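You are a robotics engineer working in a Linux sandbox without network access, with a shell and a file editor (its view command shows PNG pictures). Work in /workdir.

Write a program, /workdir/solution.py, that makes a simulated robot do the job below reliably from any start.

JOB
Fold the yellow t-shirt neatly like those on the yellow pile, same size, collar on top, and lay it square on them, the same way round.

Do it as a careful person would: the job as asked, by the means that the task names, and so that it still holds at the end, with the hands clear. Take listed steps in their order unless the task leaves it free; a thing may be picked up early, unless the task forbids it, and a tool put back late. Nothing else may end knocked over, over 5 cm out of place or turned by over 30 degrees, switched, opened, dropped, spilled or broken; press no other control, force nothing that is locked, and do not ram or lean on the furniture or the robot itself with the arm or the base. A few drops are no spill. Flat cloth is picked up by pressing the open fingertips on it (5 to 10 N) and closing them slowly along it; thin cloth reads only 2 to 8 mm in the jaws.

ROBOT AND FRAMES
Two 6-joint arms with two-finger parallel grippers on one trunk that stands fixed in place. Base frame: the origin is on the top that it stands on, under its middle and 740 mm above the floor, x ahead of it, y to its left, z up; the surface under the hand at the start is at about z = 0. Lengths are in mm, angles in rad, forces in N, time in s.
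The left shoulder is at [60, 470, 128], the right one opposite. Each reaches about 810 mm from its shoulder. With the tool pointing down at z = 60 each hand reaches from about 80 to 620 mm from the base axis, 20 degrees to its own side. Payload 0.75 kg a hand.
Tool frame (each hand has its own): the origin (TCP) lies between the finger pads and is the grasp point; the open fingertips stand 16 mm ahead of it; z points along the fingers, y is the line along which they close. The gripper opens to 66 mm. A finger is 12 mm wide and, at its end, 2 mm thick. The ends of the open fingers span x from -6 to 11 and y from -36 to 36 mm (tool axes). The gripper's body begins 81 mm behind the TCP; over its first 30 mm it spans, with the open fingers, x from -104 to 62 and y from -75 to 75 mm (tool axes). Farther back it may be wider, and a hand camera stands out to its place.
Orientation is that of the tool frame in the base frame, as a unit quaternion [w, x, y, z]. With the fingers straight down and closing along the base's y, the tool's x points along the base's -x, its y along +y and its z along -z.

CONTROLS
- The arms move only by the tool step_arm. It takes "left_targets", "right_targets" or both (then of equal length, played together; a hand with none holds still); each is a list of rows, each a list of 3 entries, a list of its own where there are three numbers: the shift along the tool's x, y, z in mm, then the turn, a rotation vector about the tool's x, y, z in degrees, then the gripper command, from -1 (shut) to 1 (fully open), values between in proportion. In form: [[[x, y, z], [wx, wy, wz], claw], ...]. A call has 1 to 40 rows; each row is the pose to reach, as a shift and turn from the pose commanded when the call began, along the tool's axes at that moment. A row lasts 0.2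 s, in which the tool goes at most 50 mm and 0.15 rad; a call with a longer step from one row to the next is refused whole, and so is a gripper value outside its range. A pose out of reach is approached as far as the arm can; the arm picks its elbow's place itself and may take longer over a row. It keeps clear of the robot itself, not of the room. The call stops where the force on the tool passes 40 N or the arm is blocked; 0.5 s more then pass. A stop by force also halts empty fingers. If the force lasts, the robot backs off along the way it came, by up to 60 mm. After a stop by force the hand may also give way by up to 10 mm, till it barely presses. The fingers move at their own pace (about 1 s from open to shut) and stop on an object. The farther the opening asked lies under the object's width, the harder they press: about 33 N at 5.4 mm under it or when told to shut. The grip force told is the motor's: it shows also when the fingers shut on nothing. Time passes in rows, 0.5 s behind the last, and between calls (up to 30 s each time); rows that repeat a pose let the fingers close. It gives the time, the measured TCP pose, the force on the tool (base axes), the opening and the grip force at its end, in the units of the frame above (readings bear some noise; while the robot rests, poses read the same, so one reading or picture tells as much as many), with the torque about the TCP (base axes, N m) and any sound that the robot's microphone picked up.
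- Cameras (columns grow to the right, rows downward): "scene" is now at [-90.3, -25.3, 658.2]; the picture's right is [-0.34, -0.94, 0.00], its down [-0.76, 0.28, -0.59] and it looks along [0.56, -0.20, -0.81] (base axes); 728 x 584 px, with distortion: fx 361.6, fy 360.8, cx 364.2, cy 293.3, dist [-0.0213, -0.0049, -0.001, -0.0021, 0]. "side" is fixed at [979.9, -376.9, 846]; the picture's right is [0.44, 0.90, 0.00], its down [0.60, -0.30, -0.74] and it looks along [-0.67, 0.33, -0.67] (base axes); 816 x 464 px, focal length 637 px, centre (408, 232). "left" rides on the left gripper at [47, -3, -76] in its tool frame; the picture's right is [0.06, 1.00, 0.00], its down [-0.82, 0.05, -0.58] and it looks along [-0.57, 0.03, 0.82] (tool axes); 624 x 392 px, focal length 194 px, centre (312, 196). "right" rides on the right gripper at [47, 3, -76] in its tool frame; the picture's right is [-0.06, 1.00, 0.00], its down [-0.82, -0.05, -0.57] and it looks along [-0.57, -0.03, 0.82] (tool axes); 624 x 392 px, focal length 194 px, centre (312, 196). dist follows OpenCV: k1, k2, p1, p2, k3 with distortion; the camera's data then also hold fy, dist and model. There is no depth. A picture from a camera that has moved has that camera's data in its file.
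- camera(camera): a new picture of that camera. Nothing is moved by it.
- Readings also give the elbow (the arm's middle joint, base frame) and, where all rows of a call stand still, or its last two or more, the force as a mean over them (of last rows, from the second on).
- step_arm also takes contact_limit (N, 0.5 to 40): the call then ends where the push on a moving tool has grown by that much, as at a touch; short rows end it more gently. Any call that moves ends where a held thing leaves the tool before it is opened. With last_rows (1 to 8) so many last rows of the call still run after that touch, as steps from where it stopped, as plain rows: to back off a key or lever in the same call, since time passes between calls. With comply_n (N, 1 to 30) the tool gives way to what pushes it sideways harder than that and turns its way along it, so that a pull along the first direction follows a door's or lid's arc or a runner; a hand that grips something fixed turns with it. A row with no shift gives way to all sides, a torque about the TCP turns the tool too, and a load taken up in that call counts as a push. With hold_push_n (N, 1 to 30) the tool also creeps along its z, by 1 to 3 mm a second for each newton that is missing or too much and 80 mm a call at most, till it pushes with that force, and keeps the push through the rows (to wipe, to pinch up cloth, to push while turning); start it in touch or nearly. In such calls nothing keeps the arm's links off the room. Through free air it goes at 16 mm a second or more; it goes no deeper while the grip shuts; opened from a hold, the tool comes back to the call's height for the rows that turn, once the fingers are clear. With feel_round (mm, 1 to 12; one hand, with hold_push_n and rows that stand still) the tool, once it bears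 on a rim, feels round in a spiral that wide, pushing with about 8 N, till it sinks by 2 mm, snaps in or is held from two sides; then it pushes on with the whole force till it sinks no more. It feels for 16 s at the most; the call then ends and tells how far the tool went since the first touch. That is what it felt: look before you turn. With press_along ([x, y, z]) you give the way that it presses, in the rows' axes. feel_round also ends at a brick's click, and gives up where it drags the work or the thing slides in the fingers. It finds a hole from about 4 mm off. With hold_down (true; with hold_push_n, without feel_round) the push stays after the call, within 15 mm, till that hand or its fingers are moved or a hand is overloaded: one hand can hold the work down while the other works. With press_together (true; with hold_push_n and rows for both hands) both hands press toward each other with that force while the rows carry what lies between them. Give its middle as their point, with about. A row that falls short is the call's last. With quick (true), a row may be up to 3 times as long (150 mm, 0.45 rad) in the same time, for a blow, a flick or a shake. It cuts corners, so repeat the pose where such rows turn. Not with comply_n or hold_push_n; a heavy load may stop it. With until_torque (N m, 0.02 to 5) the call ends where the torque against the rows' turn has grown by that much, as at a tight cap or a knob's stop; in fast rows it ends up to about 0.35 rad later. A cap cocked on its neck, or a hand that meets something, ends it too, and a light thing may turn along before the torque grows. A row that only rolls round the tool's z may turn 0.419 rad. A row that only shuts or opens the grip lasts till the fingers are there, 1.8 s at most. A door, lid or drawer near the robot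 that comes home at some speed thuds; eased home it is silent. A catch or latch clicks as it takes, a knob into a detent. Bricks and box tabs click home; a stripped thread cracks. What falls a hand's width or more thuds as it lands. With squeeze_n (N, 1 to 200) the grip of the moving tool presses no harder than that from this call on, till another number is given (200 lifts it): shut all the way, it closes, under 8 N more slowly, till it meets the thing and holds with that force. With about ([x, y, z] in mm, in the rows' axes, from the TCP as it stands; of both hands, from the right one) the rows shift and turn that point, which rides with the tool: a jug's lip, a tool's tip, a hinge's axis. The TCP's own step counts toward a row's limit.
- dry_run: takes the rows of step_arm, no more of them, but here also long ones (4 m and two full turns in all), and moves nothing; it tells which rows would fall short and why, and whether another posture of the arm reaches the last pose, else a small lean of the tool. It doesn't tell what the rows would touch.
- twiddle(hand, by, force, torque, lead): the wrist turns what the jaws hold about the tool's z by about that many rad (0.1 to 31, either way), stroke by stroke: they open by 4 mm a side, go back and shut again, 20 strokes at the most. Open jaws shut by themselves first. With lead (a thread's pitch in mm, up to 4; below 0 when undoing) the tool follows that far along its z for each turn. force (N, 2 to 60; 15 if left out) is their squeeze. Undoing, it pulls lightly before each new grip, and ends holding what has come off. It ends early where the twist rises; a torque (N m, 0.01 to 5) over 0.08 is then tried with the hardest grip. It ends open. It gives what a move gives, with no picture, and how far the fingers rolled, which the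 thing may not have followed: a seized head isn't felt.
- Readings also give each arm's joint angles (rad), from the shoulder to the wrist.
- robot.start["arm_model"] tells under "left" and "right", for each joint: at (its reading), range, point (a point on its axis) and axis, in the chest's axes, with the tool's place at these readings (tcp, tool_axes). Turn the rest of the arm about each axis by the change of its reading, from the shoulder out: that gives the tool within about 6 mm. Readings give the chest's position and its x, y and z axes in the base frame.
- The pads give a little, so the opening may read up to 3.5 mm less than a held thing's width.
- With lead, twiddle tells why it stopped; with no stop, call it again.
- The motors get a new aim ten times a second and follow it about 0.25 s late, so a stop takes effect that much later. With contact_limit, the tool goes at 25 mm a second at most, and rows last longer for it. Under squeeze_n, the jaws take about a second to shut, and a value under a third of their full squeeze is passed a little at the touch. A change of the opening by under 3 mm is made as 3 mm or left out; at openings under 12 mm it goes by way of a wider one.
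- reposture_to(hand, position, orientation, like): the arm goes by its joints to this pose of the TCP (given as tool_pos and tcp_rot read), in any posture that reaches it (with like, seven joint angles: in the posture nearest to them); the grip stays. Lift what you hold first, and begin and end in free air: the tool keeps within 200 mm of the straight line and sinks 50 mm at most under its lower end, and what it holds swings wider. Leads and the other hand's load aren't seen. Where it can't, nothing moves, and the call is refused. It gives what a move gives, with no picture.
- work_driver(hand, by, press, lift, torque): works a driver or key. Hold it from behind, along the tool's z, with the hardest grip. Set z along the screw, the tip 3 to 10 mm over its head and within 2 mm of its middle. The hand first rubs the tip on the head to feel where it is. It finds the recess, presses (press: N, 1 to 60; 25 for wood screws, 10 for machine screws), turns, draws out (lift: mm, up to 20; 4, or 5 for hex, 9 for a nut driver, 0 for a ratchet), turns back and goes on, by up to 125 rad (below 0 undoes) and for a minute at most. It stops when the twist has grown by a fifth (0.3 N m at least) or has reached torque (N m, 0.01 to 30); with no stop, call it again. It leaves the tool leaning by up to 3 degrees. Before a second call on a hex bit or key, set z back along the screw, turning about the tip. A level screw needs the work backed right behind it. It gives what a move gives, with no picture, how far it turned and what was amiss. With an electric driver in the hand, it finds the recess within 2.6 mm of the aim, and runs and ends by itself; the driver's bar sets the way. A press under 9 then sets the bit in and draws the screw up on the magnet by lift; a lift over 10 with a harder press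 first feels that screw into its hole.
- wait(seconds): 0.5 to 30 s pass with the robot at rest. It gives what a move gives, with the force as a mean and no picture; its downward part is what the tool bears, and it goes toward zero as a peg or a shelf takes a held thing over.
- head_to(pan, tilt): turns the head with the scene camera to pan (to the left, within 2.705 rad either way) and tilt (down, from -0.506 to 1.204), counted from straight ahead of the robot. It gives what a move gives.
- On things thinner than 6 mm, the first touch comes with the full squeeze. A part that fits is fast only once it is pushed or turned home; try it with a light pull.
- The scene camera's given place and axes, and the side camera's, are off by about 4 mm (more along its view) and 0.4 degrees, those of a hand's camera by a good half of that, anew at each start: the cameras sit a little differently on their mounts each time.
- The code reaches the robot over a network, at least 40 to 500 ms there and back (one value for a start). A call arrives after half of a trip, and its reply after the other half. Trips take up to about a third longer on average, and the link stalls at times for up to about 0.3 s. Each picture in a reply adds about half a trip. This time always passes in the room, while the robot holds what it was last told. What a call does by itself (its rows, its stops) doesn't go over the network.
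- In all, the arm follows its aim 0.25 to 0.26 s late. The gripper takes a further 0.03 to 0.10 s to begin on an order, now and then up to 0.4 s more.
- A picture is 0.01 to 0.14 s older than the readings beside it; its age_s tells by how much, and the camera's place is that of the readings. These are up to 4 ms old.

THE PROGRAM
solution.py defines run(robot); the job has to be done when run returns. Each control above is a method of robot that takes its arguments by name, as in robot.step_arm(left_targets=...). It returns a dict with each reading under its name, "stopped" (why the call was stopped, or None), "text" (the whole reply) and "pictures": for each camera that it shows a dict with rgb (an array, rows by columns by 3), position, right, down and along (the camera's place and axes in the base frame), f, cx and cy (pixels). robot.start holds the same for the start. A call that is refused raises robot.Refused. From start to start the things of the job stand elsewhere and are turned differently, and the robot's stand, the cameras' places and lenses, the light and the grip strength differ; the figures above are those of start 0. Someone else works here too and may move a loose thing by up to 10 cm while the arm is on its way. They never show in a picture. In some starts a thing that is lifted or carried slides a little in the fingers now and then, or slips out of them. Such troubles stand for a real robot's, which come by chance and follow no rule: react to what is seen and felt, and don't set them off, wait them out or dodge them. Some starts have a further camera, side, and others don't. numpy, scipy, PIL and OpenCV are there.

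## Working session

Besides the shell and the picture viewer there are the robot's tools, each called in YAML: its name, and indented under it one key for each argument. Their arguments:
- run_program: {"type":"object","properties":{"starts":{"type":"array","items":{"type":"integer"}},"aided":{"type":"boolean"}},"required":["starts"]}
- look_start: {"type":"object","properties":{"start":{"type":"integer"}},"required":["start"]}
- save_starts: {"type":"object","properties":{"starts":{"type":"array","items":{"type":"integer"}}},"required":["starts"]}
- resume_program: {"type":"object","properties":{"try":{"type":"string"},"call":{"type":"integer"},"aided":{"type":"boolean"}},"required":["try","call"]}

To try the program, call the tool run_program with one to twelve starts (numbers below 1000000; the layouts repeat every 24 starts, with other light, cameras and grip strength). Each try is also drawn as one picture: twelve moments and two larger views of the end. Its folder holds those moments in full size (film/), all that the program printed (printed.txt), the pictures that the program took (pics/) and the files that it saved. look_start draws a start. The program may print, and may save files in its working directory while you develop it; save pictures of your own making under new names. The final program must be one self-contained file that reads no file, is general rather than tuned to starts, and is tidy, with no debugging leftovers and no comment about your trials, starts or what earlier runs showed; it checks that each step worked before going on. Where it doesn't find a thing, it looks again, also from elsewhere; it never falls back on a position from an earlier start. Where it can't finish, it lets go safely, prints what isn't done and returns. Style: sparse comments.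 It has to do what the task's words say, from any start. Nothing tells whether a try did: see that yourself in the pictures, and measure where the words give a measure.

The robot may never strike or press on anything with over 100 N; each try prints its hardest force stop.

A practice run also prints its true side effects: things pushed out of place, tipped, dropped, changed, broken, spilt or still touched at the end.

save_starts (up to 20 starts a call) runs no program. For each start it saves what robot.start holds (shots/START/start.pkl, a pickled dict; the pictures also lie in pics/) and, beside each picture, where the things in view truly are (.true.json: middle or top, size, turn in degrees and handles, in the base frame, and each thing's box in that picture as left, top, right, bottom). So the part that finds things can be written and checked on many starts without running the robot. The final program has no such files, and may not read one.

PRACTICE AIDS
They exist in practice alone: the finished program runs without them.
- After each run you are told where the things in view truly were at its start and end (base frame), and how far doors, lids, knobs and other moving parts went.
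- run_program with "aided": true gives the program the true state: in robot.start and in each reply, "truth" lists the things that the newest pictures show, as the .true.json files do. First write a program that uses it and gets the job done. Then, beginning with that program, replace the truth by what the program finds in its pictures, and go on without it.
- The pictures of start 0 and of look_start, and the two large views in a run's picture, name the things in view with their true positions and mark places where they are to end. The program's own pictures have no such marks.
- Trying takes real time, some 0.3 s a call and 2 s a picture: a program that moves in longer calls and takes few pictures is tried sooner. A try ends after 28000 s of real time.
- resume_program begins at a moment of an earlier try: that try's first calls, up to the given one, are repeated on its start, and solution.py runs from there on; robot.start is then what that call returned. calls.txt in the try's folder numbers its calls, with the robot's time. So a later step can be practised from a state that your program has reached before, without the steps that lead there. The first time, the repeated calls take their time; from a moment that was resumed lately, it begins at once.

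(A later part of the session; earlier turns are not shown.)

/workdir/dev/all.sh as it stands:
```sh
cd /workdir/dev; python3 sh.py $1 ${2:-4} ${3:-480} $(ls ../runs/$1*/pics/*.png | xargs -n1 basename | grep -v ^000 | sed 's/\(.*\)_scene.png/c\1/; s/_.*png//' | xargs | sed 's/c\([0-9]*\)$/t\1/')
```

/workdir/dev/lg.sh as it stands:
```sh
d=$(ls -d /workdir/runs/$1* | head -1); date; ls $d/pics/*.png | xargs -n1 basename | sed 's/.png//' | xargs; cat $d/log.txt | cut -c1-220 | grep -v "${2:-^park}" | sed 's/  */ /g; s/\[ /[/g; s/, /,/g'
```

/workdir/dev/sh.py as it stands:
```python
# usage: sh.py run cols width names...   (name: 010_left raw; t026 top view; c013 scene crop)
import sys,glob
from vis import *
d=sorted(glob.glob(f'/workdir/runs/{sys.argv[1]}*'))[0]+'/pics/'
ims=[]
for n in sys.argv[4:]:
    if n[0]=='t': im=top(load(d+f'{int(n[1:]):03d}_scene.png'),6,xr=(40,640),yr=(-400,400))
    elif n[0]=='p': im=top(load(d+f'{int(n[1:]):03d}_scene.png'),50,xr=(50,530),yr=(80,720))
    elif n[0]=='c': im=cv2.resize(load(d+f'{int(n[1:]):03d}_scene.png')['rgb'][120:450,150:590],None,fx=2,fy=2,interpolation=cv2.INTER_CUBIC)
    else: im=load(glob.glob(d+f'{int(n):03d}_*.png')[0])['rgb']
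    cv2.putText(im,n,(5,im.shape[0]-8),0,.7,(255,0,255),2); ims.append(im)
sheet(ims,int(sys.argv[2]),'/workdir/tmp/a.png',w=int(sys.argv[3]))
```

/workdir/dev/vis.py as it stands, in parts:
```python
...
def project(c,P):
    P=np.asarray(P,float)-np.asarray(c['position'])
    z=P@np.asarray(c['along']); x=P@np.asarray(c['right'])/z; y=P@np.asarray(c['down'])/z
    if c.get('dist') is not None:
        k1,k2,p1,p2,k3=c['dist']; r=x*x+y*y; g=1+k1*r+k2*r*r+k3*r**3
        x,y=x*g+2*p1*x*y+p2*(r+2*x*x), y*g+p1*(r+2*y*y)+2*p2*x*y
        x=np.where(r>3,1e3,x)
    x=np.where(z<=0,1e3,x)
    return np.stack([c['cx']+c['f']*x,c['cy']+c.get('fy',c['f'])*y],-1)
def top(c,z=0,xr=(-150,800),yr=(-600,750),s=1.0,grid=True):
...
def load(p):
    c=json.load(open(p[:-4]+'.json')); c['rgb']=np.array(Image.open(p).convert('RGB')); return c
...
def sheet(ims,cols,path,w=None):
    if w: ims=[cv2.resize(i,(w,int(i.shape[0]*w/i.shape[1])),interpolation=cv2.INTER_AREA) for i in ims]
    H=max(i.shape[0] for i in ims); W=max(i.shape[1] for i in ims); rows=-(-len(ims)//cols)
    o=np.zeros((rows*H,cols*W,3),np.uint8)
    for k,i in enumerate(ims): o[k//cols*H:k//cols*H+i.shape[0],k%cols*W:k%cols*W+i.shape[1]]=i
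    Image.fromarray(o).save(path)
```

```bash
cd /workdir && bash dev/lg.sh 011 && bash dev/all.sh 011 6 330
```

```text
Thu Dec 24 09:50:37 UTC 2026
000_left 000_right 000_scene 000_side 003_scene 004_scene 007_scene 013_scene 017_scene 023_scene 025_scene 027_scene 029_scene 031_scene 034_scene 038_scene 045_scene 047_scene 049_scene 051_scene 053_scene 057_scene 059_side 063_scene 069_side 071_side 074_side 076_side 078_side 082_scene 084_left 086_scene 088_left 090_left 092_left 095_left 097_left 099_side 102_side 104_side 106_side 109_side 111_side 115_scene 116_side
 T [[250,139,2],[207,-191,2],[540,-321,3],[605,178,3],[657,-81,4]] 31.0
pile <[207.4 244.7] 25.0> [204.1 174.8]
shirt <[223.3 -27.9] -7.2> 1.0
touch t7.6 w12 | l [282 81 22] e[1 -2 5] F[2 -3 6] op 30.0 0 | r [253 -148 22] e[2 -1 3] F[2 3 6] op 30.3 0 
press t10.4 w19 | l [282 81 -6] e[1 -3 10] F[2 -3 16] op 30.3 1 | r [253 -148 -6] e[2 1 6] F[3 4 14] op 30.3 0 
slide t13.1 w46 | l [155 35 -6] e[6 -2 10] F[-1 14 6] op 30.0 0 | r [155 -195 -6] e[6 3 7] F[7 12 6] op 30.3 0 
 T [[118,88,2],[119,-242,3],[468,-326,3],[463,178,3],[553,-74,2]] 18.0
shirt <[110.8 -82.2] 1.0> 1.0
touch t22.4 w69 | l [484 8 22] e[0 -1 6] F[3 -4 5] op 54.0 0 | r [139 2 22] e[2 1 1] F[0 4 5] op 54.4 0 
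press t25.3 w77 | l [484 8 -6] e[2 -2 13] F[3 -3 12] op 54.0 1 | r [139 2 -6] e[3 2 6] F[2 9 13] op 54.0 0 
press t26.2 w85 | l [484 8 -13] e[3 -5 20] F[2 -5 16] op 54.4 1 | r [139 2 -12] e[3 4 11] F[1 10 21] op 53.6 0 
 T [[118,91,2],[117,-241,3],[464,-327,3],[464,173,2],[551,-76,2]] 16.0
pinch t28.5 w104 | l [484 8 -13] e[5 -3 19] F[-4 8 12] op 3.0 33 | r [139 2 -12] e[3 6 11] F[1 12 18] op 3.3 33 
 T [[121,67,2],[110,-214,3],[453,-314,3],[469,143,2],[549,-71,2]] 24.0
fold_side t31.2 w126 | l [484 -90 175] e[-3 -2 -1] F[8 -12 -2] op 3.0 33 | r [142 -51 120] e[4 1 -2] F[4 18 0] op 3.3 33 
 T [[128,-52,57],[118,-199,5],[455,-312,2],[465,-92,24],[532,-100,100]] 189.0
fold_side t33.5 w152 | l [485 -45 95] e[1 -1 -8] F[15 -23 2] op 3.0 33 | r [140 -46 45] e[5 -1 2] F[2 4 6] op 3.3 33 
 T [[125,-40,2],[120,-197,4],[457,-310,2],[462,-79,1],[531,-62,8]] 102.0
fold_side t36.1 w180 | l [485 60 10] e[-1 -1 -1] F[13 -15 -4] op 3.0 33 | r [136 54 10] e[3 0 -1] F[-2 -23 -2] op 3.3 33 
 T [[117,-12,2],[113,-171,4],[460,-260,3],[452,-49,1],[542,-16,2]] 33.0
fold_side t37.8 w202 | l [485 60 10] e[-1 1 -1] F[9 -11 -5] op 21.8 0 | r [136 54 10] e[2 1 -1] F[-1 -14 0] op 22.2 0 
fold_side t39.5 w215 | l [485 75 70] e[-1 1 -4] F[0 -1 -9] op 21.8 0 | r [136 69 70] e[2 1 -1] F[-2 -28 -5] op 22.2 0 
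half <[109.8 -6.3] -0.4> 0.9538461538461539 [297.2 -6. ] [np.float64(60.0),np.float64(65.0),np.float64(68.0),np.float64(71.0),np.float64(69.0)]
touch t48.7 w230 | r [484 -93 22] e[0 -1 4] F[4 3 6] op 54.4 0 | l [139 -91 22] e[-1 2 2] F[1 -4 5] op 54.4 0 
press t52.4 w254 | r [484 -93 -6] e[3 2 15] F[1 3 15] op 54.4 1 | l [139 -91 -6] e[-1 -1 12] F[1 -4 17] op 53.3 2 
 T [[117,-11,2],[115,-172,4],[463,-256,3],[451,-48,1],[543,-13,2]] 30.0
press t53.3 w263 | r [484 -93 -9] e[4 3 18] F[-2 0 17] op 54.4 1 
press t54.2 w273 | l [139 -91 -9] e[-1 -1 14] F[0 1 17] op 53.3 1 
pinch t60.7 w353 | r [484 -93 -9] e[4 5 18] F[0 2 17] op 3.7 29 | l [139 -91 -9] e[1 -2 13] F[1 -7 17] op 4.4 10 
 T [[118,-12,2],[120,-157,5],[478,-229,4],[451,-55,1],[544,-30,2]] 26.0
fold_side t63.8 w392 | r [484 57 175] e[-2 -1 8] F[-18 -26 -8] op 3.7 28 | l [142 14 120] e[2 0 -2] F[3 -18 1] op 4.1 9 
 T [[127,-12,2],[135,-11,62],[478,12,49],[451,-55,1],[546,41,102]] 196.0
fold_side t66.0 w417 | r [485 12 95] e[-1 -1 -4] F[19 24 2] op 3.7 28 | l [140 9 45] e[5 0 2] F[1 -3 6] op 4.1 9 
 T [[127,-12,2],[132,-10,18],[477,14,5],[451,-55,1],[530,-1,8]] 104.0
fold_side t68.6 w444 | r [486 -93 10] e[-1 2 3] F[13 14 -1] op 3.7 28 | l [137 -91 10] e[3 -1 2] F[-3 24 -1] op 4.1 9 
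 T [[118,-13,2],[133,-60,1],[473,-15,4],[447,-71,1],[541,-31,2]] 27.0
fold_side t70.0 w456 | r [486 -93 10] e[0 -1 2] F[12 12 -2] op 21.8 0 | l [137 -91 10] e[2 -2 1] F[-2 23 0] op 22.2 0 
fold_side t71.9 w471 | r [486 -108 70] e[-1 -2 -5] F[-2 -1 -9] op 21.8 0 | l [137 -106 70] e[1 -1 -6] F[1 0 -8] op 22.2 0 
strip <[324. -40.4] -1.0> [412.9 155.3] [85.3 9.7] [(np.float64(-79.0),np.float64(83.0)),(np.float64(-77.0),np.float64(81.0)),(np.float64(-78.0),np.float64(74.0)),(np.float64(-74.0),np.float64(76.0)),(np.float6
fold_across t82.0 w486 | l [326 90 160] e[-1 2 2] F[-8 10 -2] op 54.0 0 | r [321 -170 160] e[-1 -1 1] F[3 1 6] op 54.8 0 
touch t84.0 w492 | l [324 12 22] e[0 1 3] F[3 -2 5] op 54.0 0 | r [322 -92 22] e[0 -1 4] F[2 2 6] op 54.8 0 
press t87.4 w522 | l [324 12 -6] e[1 -3 14] F[2 -1 16] op 54.0 0 | r [322 -92 -6] e[2 3 8] F[3 2 12] op 52.2 0 
 T [[122,-15,2],[140,-62,2],[472,-15,4],[446,-71,1],[541,-32,2]] 28.0
press t88.8 w540 | l [324 12 -10] e[2 -4 17] F[2 1 18] op 54.0 1 | r [322 -92 -16] e[4 6 17] F[0 -2 19] op 54.0 0 
pinch t90.7 w573 | l [324 12 -10] e[0 -6 17] F[-4 4 14] op 5.9 33 | r [322 -92 -16] e[5 6 17] F[-6 -7 16] op 6.3 33 
 T [[144,-11,2],[164,-70,1],[452,-14,4],[428,-71,1],[521,-30,2]] 33.0
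fold_across t93.6 w612 | l [429 10 172] e[0 0 2] F[-17 15 -6] op 5.5 33 | r [427 -94 172] e[1 -1 1] F[-17 -12 -7] op 5.9 33 
 T [[387,6,2],[394,-87,2],[448,-13,28],[419,-84,23],[511,-42,2]] 199.0
fold_across t95.4 w636 | l [342 7 170] e[-1 0 -3] F[13 -15 4] op 5.5 33 | r [345 -97 170] e[2 -1 -2] F[15 13 4] op 5.9 33 
 T [[365,20,1],[371,-94,5],[366,-17,22],[354,-90,17],[433,-41,2]] 193.0
fold_across t98.9 w681 | l [138 1 14] e[3 2 2] F[2 -3 7] op 5.5 33 | r [152 -101 14] e[2 -1 3] F[2 3 8] op 5.9 34 
 T [[291,55,4],[310,-77,7],[279,12,14],[290,-70,8],[335,-5,2]] 39.0
fold_across t100.3 w700 | l [138 1 14] e[1 2 0] F[-2 5 4] op 29.6 0 | r [152 -101 14] e[1 -1 2] F[1 3 7] op 30.0 0 
fold_across t102.3 w720 | l [108 -3 90] e[1 1 -3] F[0 1 -9] op 29.6 0 | r [123 -106 90] e[1 1 -2] F[0 -1 -10] op 30.0 0 
 T [[287,56,3],[305,-76,7],[274,13,13],[284,-69,8],[330,-4,2]] 32.0
bundle <[213. -30.6] 8.0> [214.2 192. ] [-18.2 -0.9]
scoop t112.9 w734 | l [341 37 44] e[0 -1 2] F[4 -2 5] op 65.9 0 
scoop t115.9 w740 | l [341 37 28] e[-1 -1 6] F[4 0 9] op 65.9 0 
scoop t117.8 w747 | l [302 6 28] e[7 2 6] F[18 -4 2] op 65.9 0 
 T [[287,56,3],[305,-76,7],[274,13,14],[284,-69,8],[325,-3,2]] 32.0
scoop t120.2 w762 | l [249 -35 28] e[7 2 5] F[15 -8 1] op 65.9 0 
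 T [[277,38,5],[300,-76,8],[258,3,28],[279,-69,9],[283,-23,12]] 44.0
scoop t122.5 w779 | l [264 -23 14] e[1 -1 3] F[-6 4 6] op 7.8 15 
 T [[273,35,4],[302,-73,5],[258,5,29],[281,-64,7],[280,-25,17]] 44.0
scoop t123.8 w792 | l [264 -23 14] e[1 -1 3] F[-7 4 6] op 7.8 15 
lay t127.2 w828 | l [172 -36 237] e[-3 -2 -3] F[1 -1 -7] op 7.4 13 
 T [[211,-64,173],[230,-53,127],[154,-9,241],[190,-72,239],[167,-44,255]] 295.0
lay t130.2 w865 | l [81 186 237] e[-1 1 -1] F[1 -9 4] op 7.4 13 
 T [[110,151,171],[140,149,127],[51,212,243],[103,162,239],[73,183,256]] 296.0
lay t133.4 w910 | l [168 226 143] e[1 0 1] F[0 -2 4] op 7.4 13 
 T [[179,197,78],[146,171,48],[152,255,155],[194,221,113],[182,233,146]] 169.0
lay t135.6 w940 | l [231 256 56] e[-2 -1 4] F[-11 2 6] op 7.8 14 
 T [[205,215,43],[164,175,46],[212,286,70],[236,233,47],[242,263,60]] 87.0
lay t137.4 w958 | l [231 256 62] e[1 -1 0] F[-1 -2 -11] op 29.6 0 
 T [[206,215,43],[162,175,46],[214,288,69],[234,231,53],[247,269,55]] 86.0
lay t140.8 w976 | l [294 346 142] e[0 0 0] F[1 1 -9] op 29.6 0 
 T [[206,216,43],[162,174,46],[214,290,67],[234,232,54],[246,275,44]] 86.0
```

View /workdir/tmp/a.png

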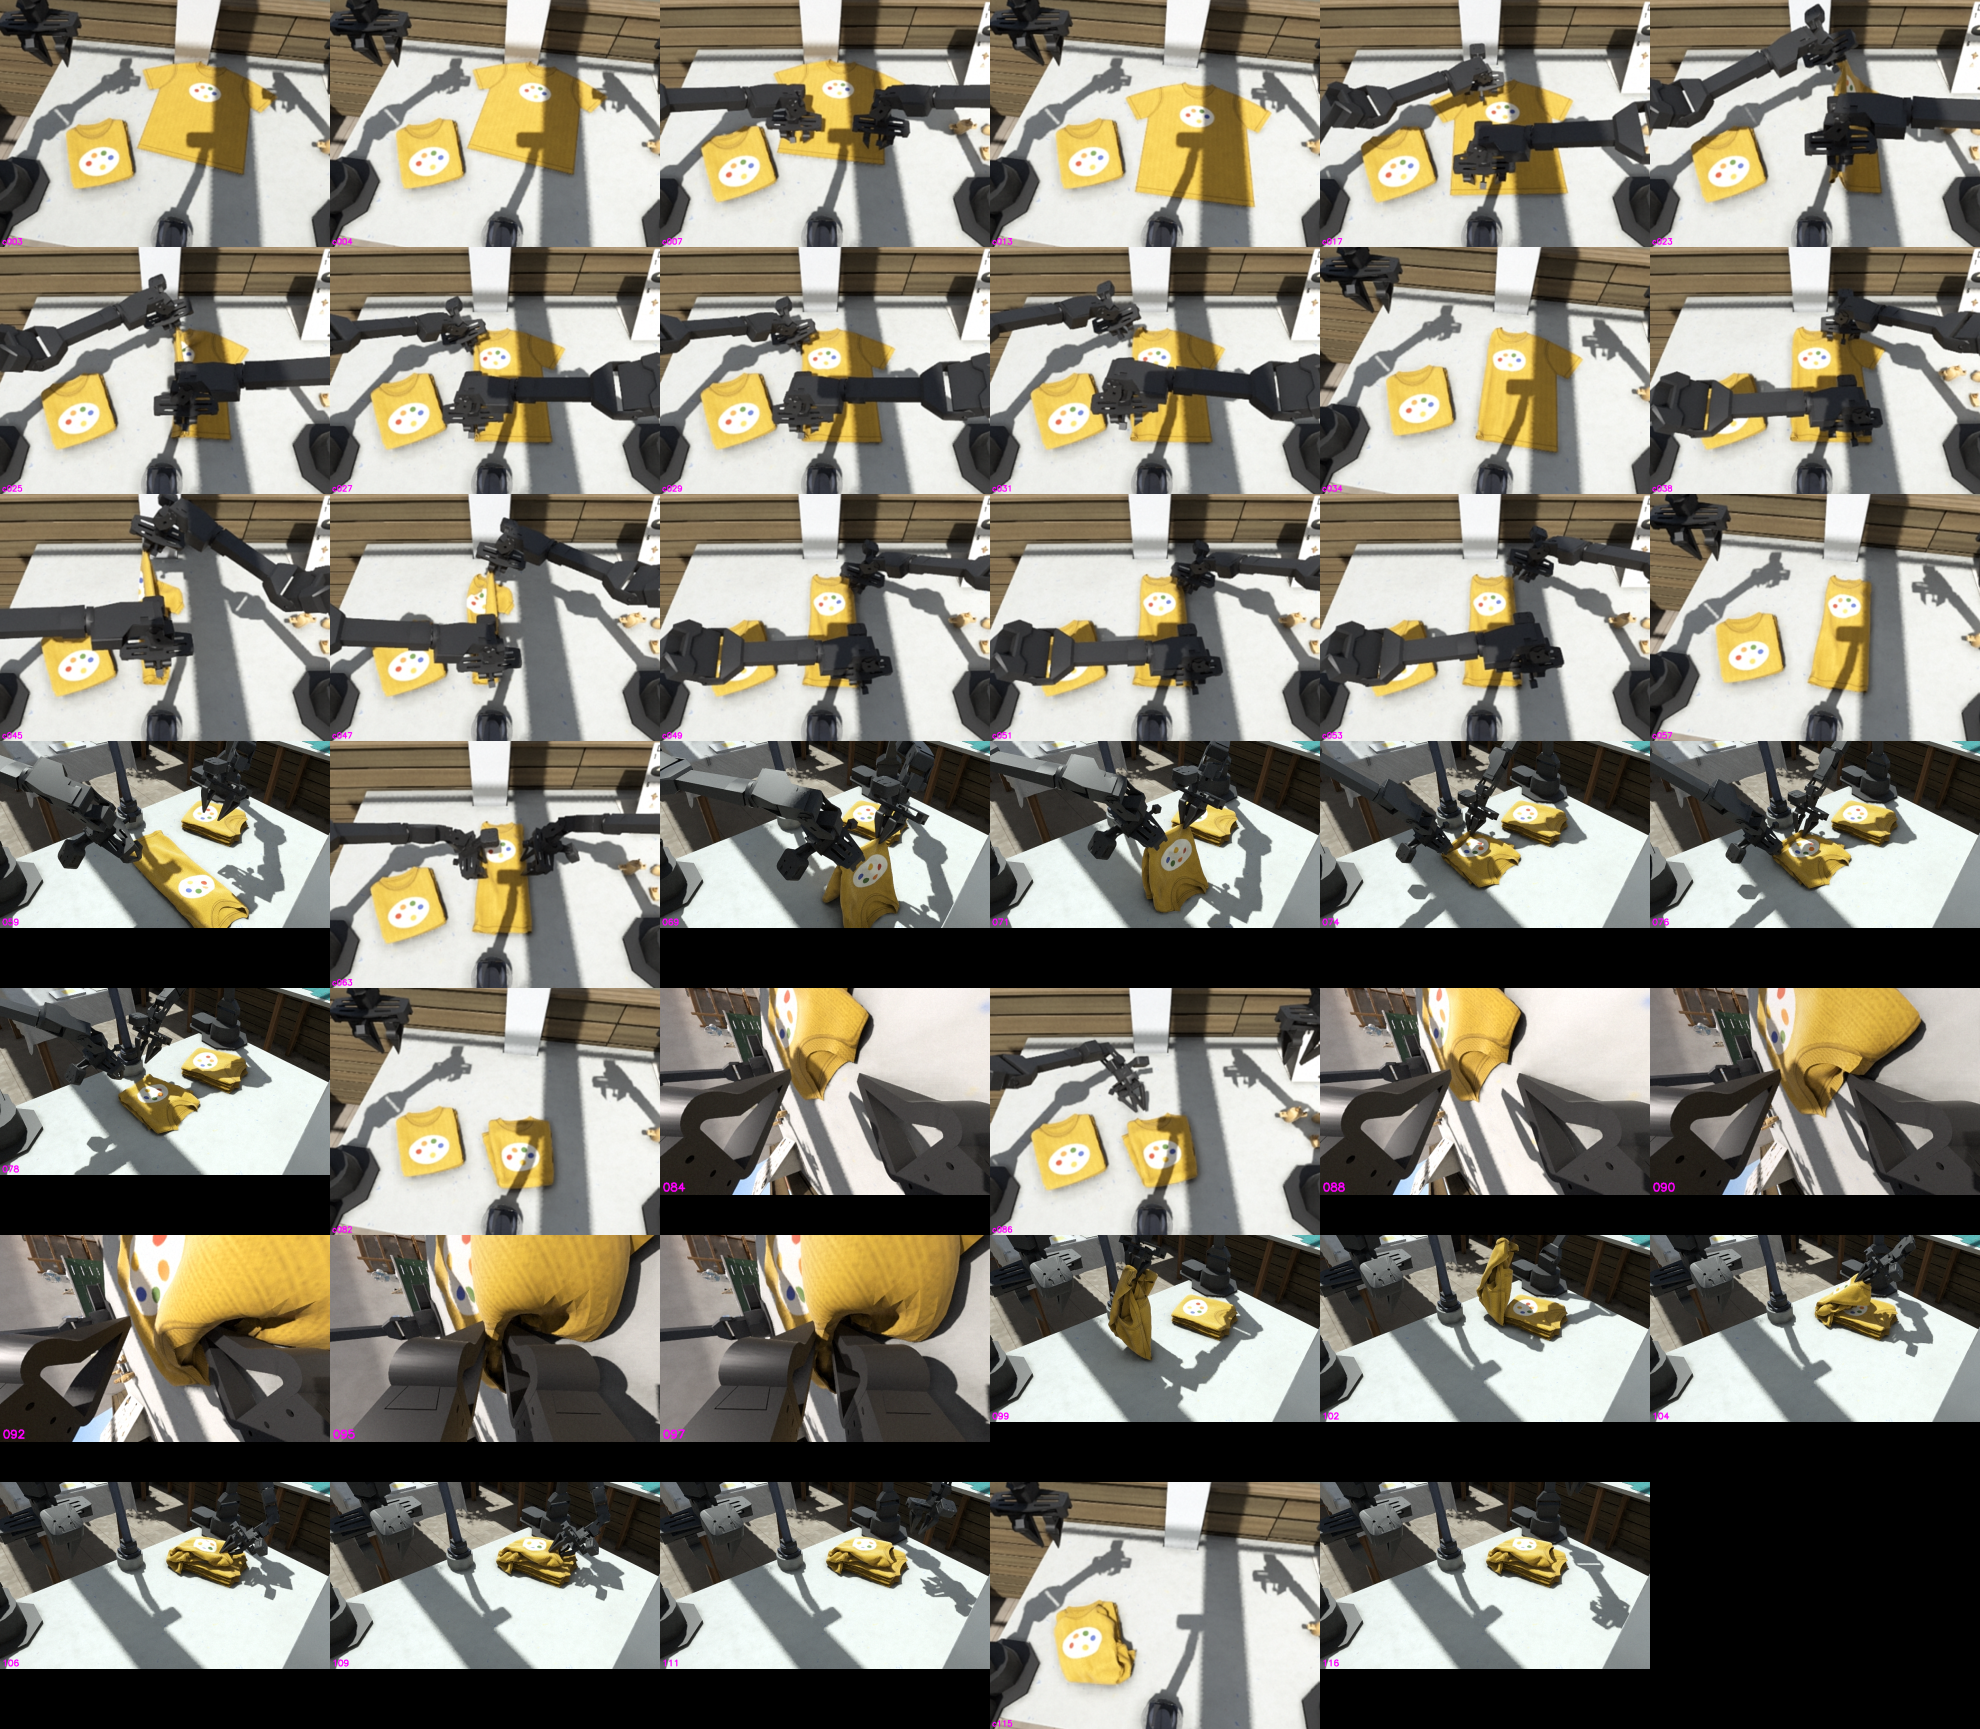

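```bash
cd /workdir
cat > dev/zm.py <<'E'
# usage: zm.py run cols names: N:x,y,z,r  crop around a base point ; tN:x,y,z,r top view
import sys,glob
from vis import *
d=sorted(glob.glob(f'/workdir/runs/{sys.argv[1]}*'))[0]+'/pics/'
ims=[]; cols=int(sys.argv[2]); W=min(640,1900//cols)
for a in sys.argv[3:]:
    n,*q=a.split(':')
    if q: x,y,z,r=map(float,q[0].split(','))
    c=load(glob.glob(d+f"{int(n.lstrip('t')):03d}_*.png")[0])
    if n[0]=='t': im=top(c,z,xr=(x-r,x+r),yr=(y-r,y+r),s=2*r/W)
    else:
        p=project(c,[x,y,z]); k=c['f']*r/(np.array([x,y,z])-c['position']).dot(c['along']); s=W/2/k
        im=cv2.warpAffine(c['rgb'],np.array([[s,0,W/2-s*p[0]],[0,s,W*.4-s*p[1]]]),(W,int(W*.8)),flags=cv2.INTER_CUBIC)
    cv2.putText(im,n,(5,im.shape[0]-8),0,.7,(255,0,255),2); ims.append(im)
sheet(ims,cols,'/workdir/tmp/a.png')
E
cd dev && python3 zm.py 011 4 t34:330,-30,6,260 t57 t82:215,-30,15,170 t115:200,240,60,170 59:330,-30,10,230 69:420,-40,90,200 71:350,-40,90,200 74:215,-30,15,170 78 99:170,-36,170,200 104:180,230,80,180 116
```

```text
(no output)
```

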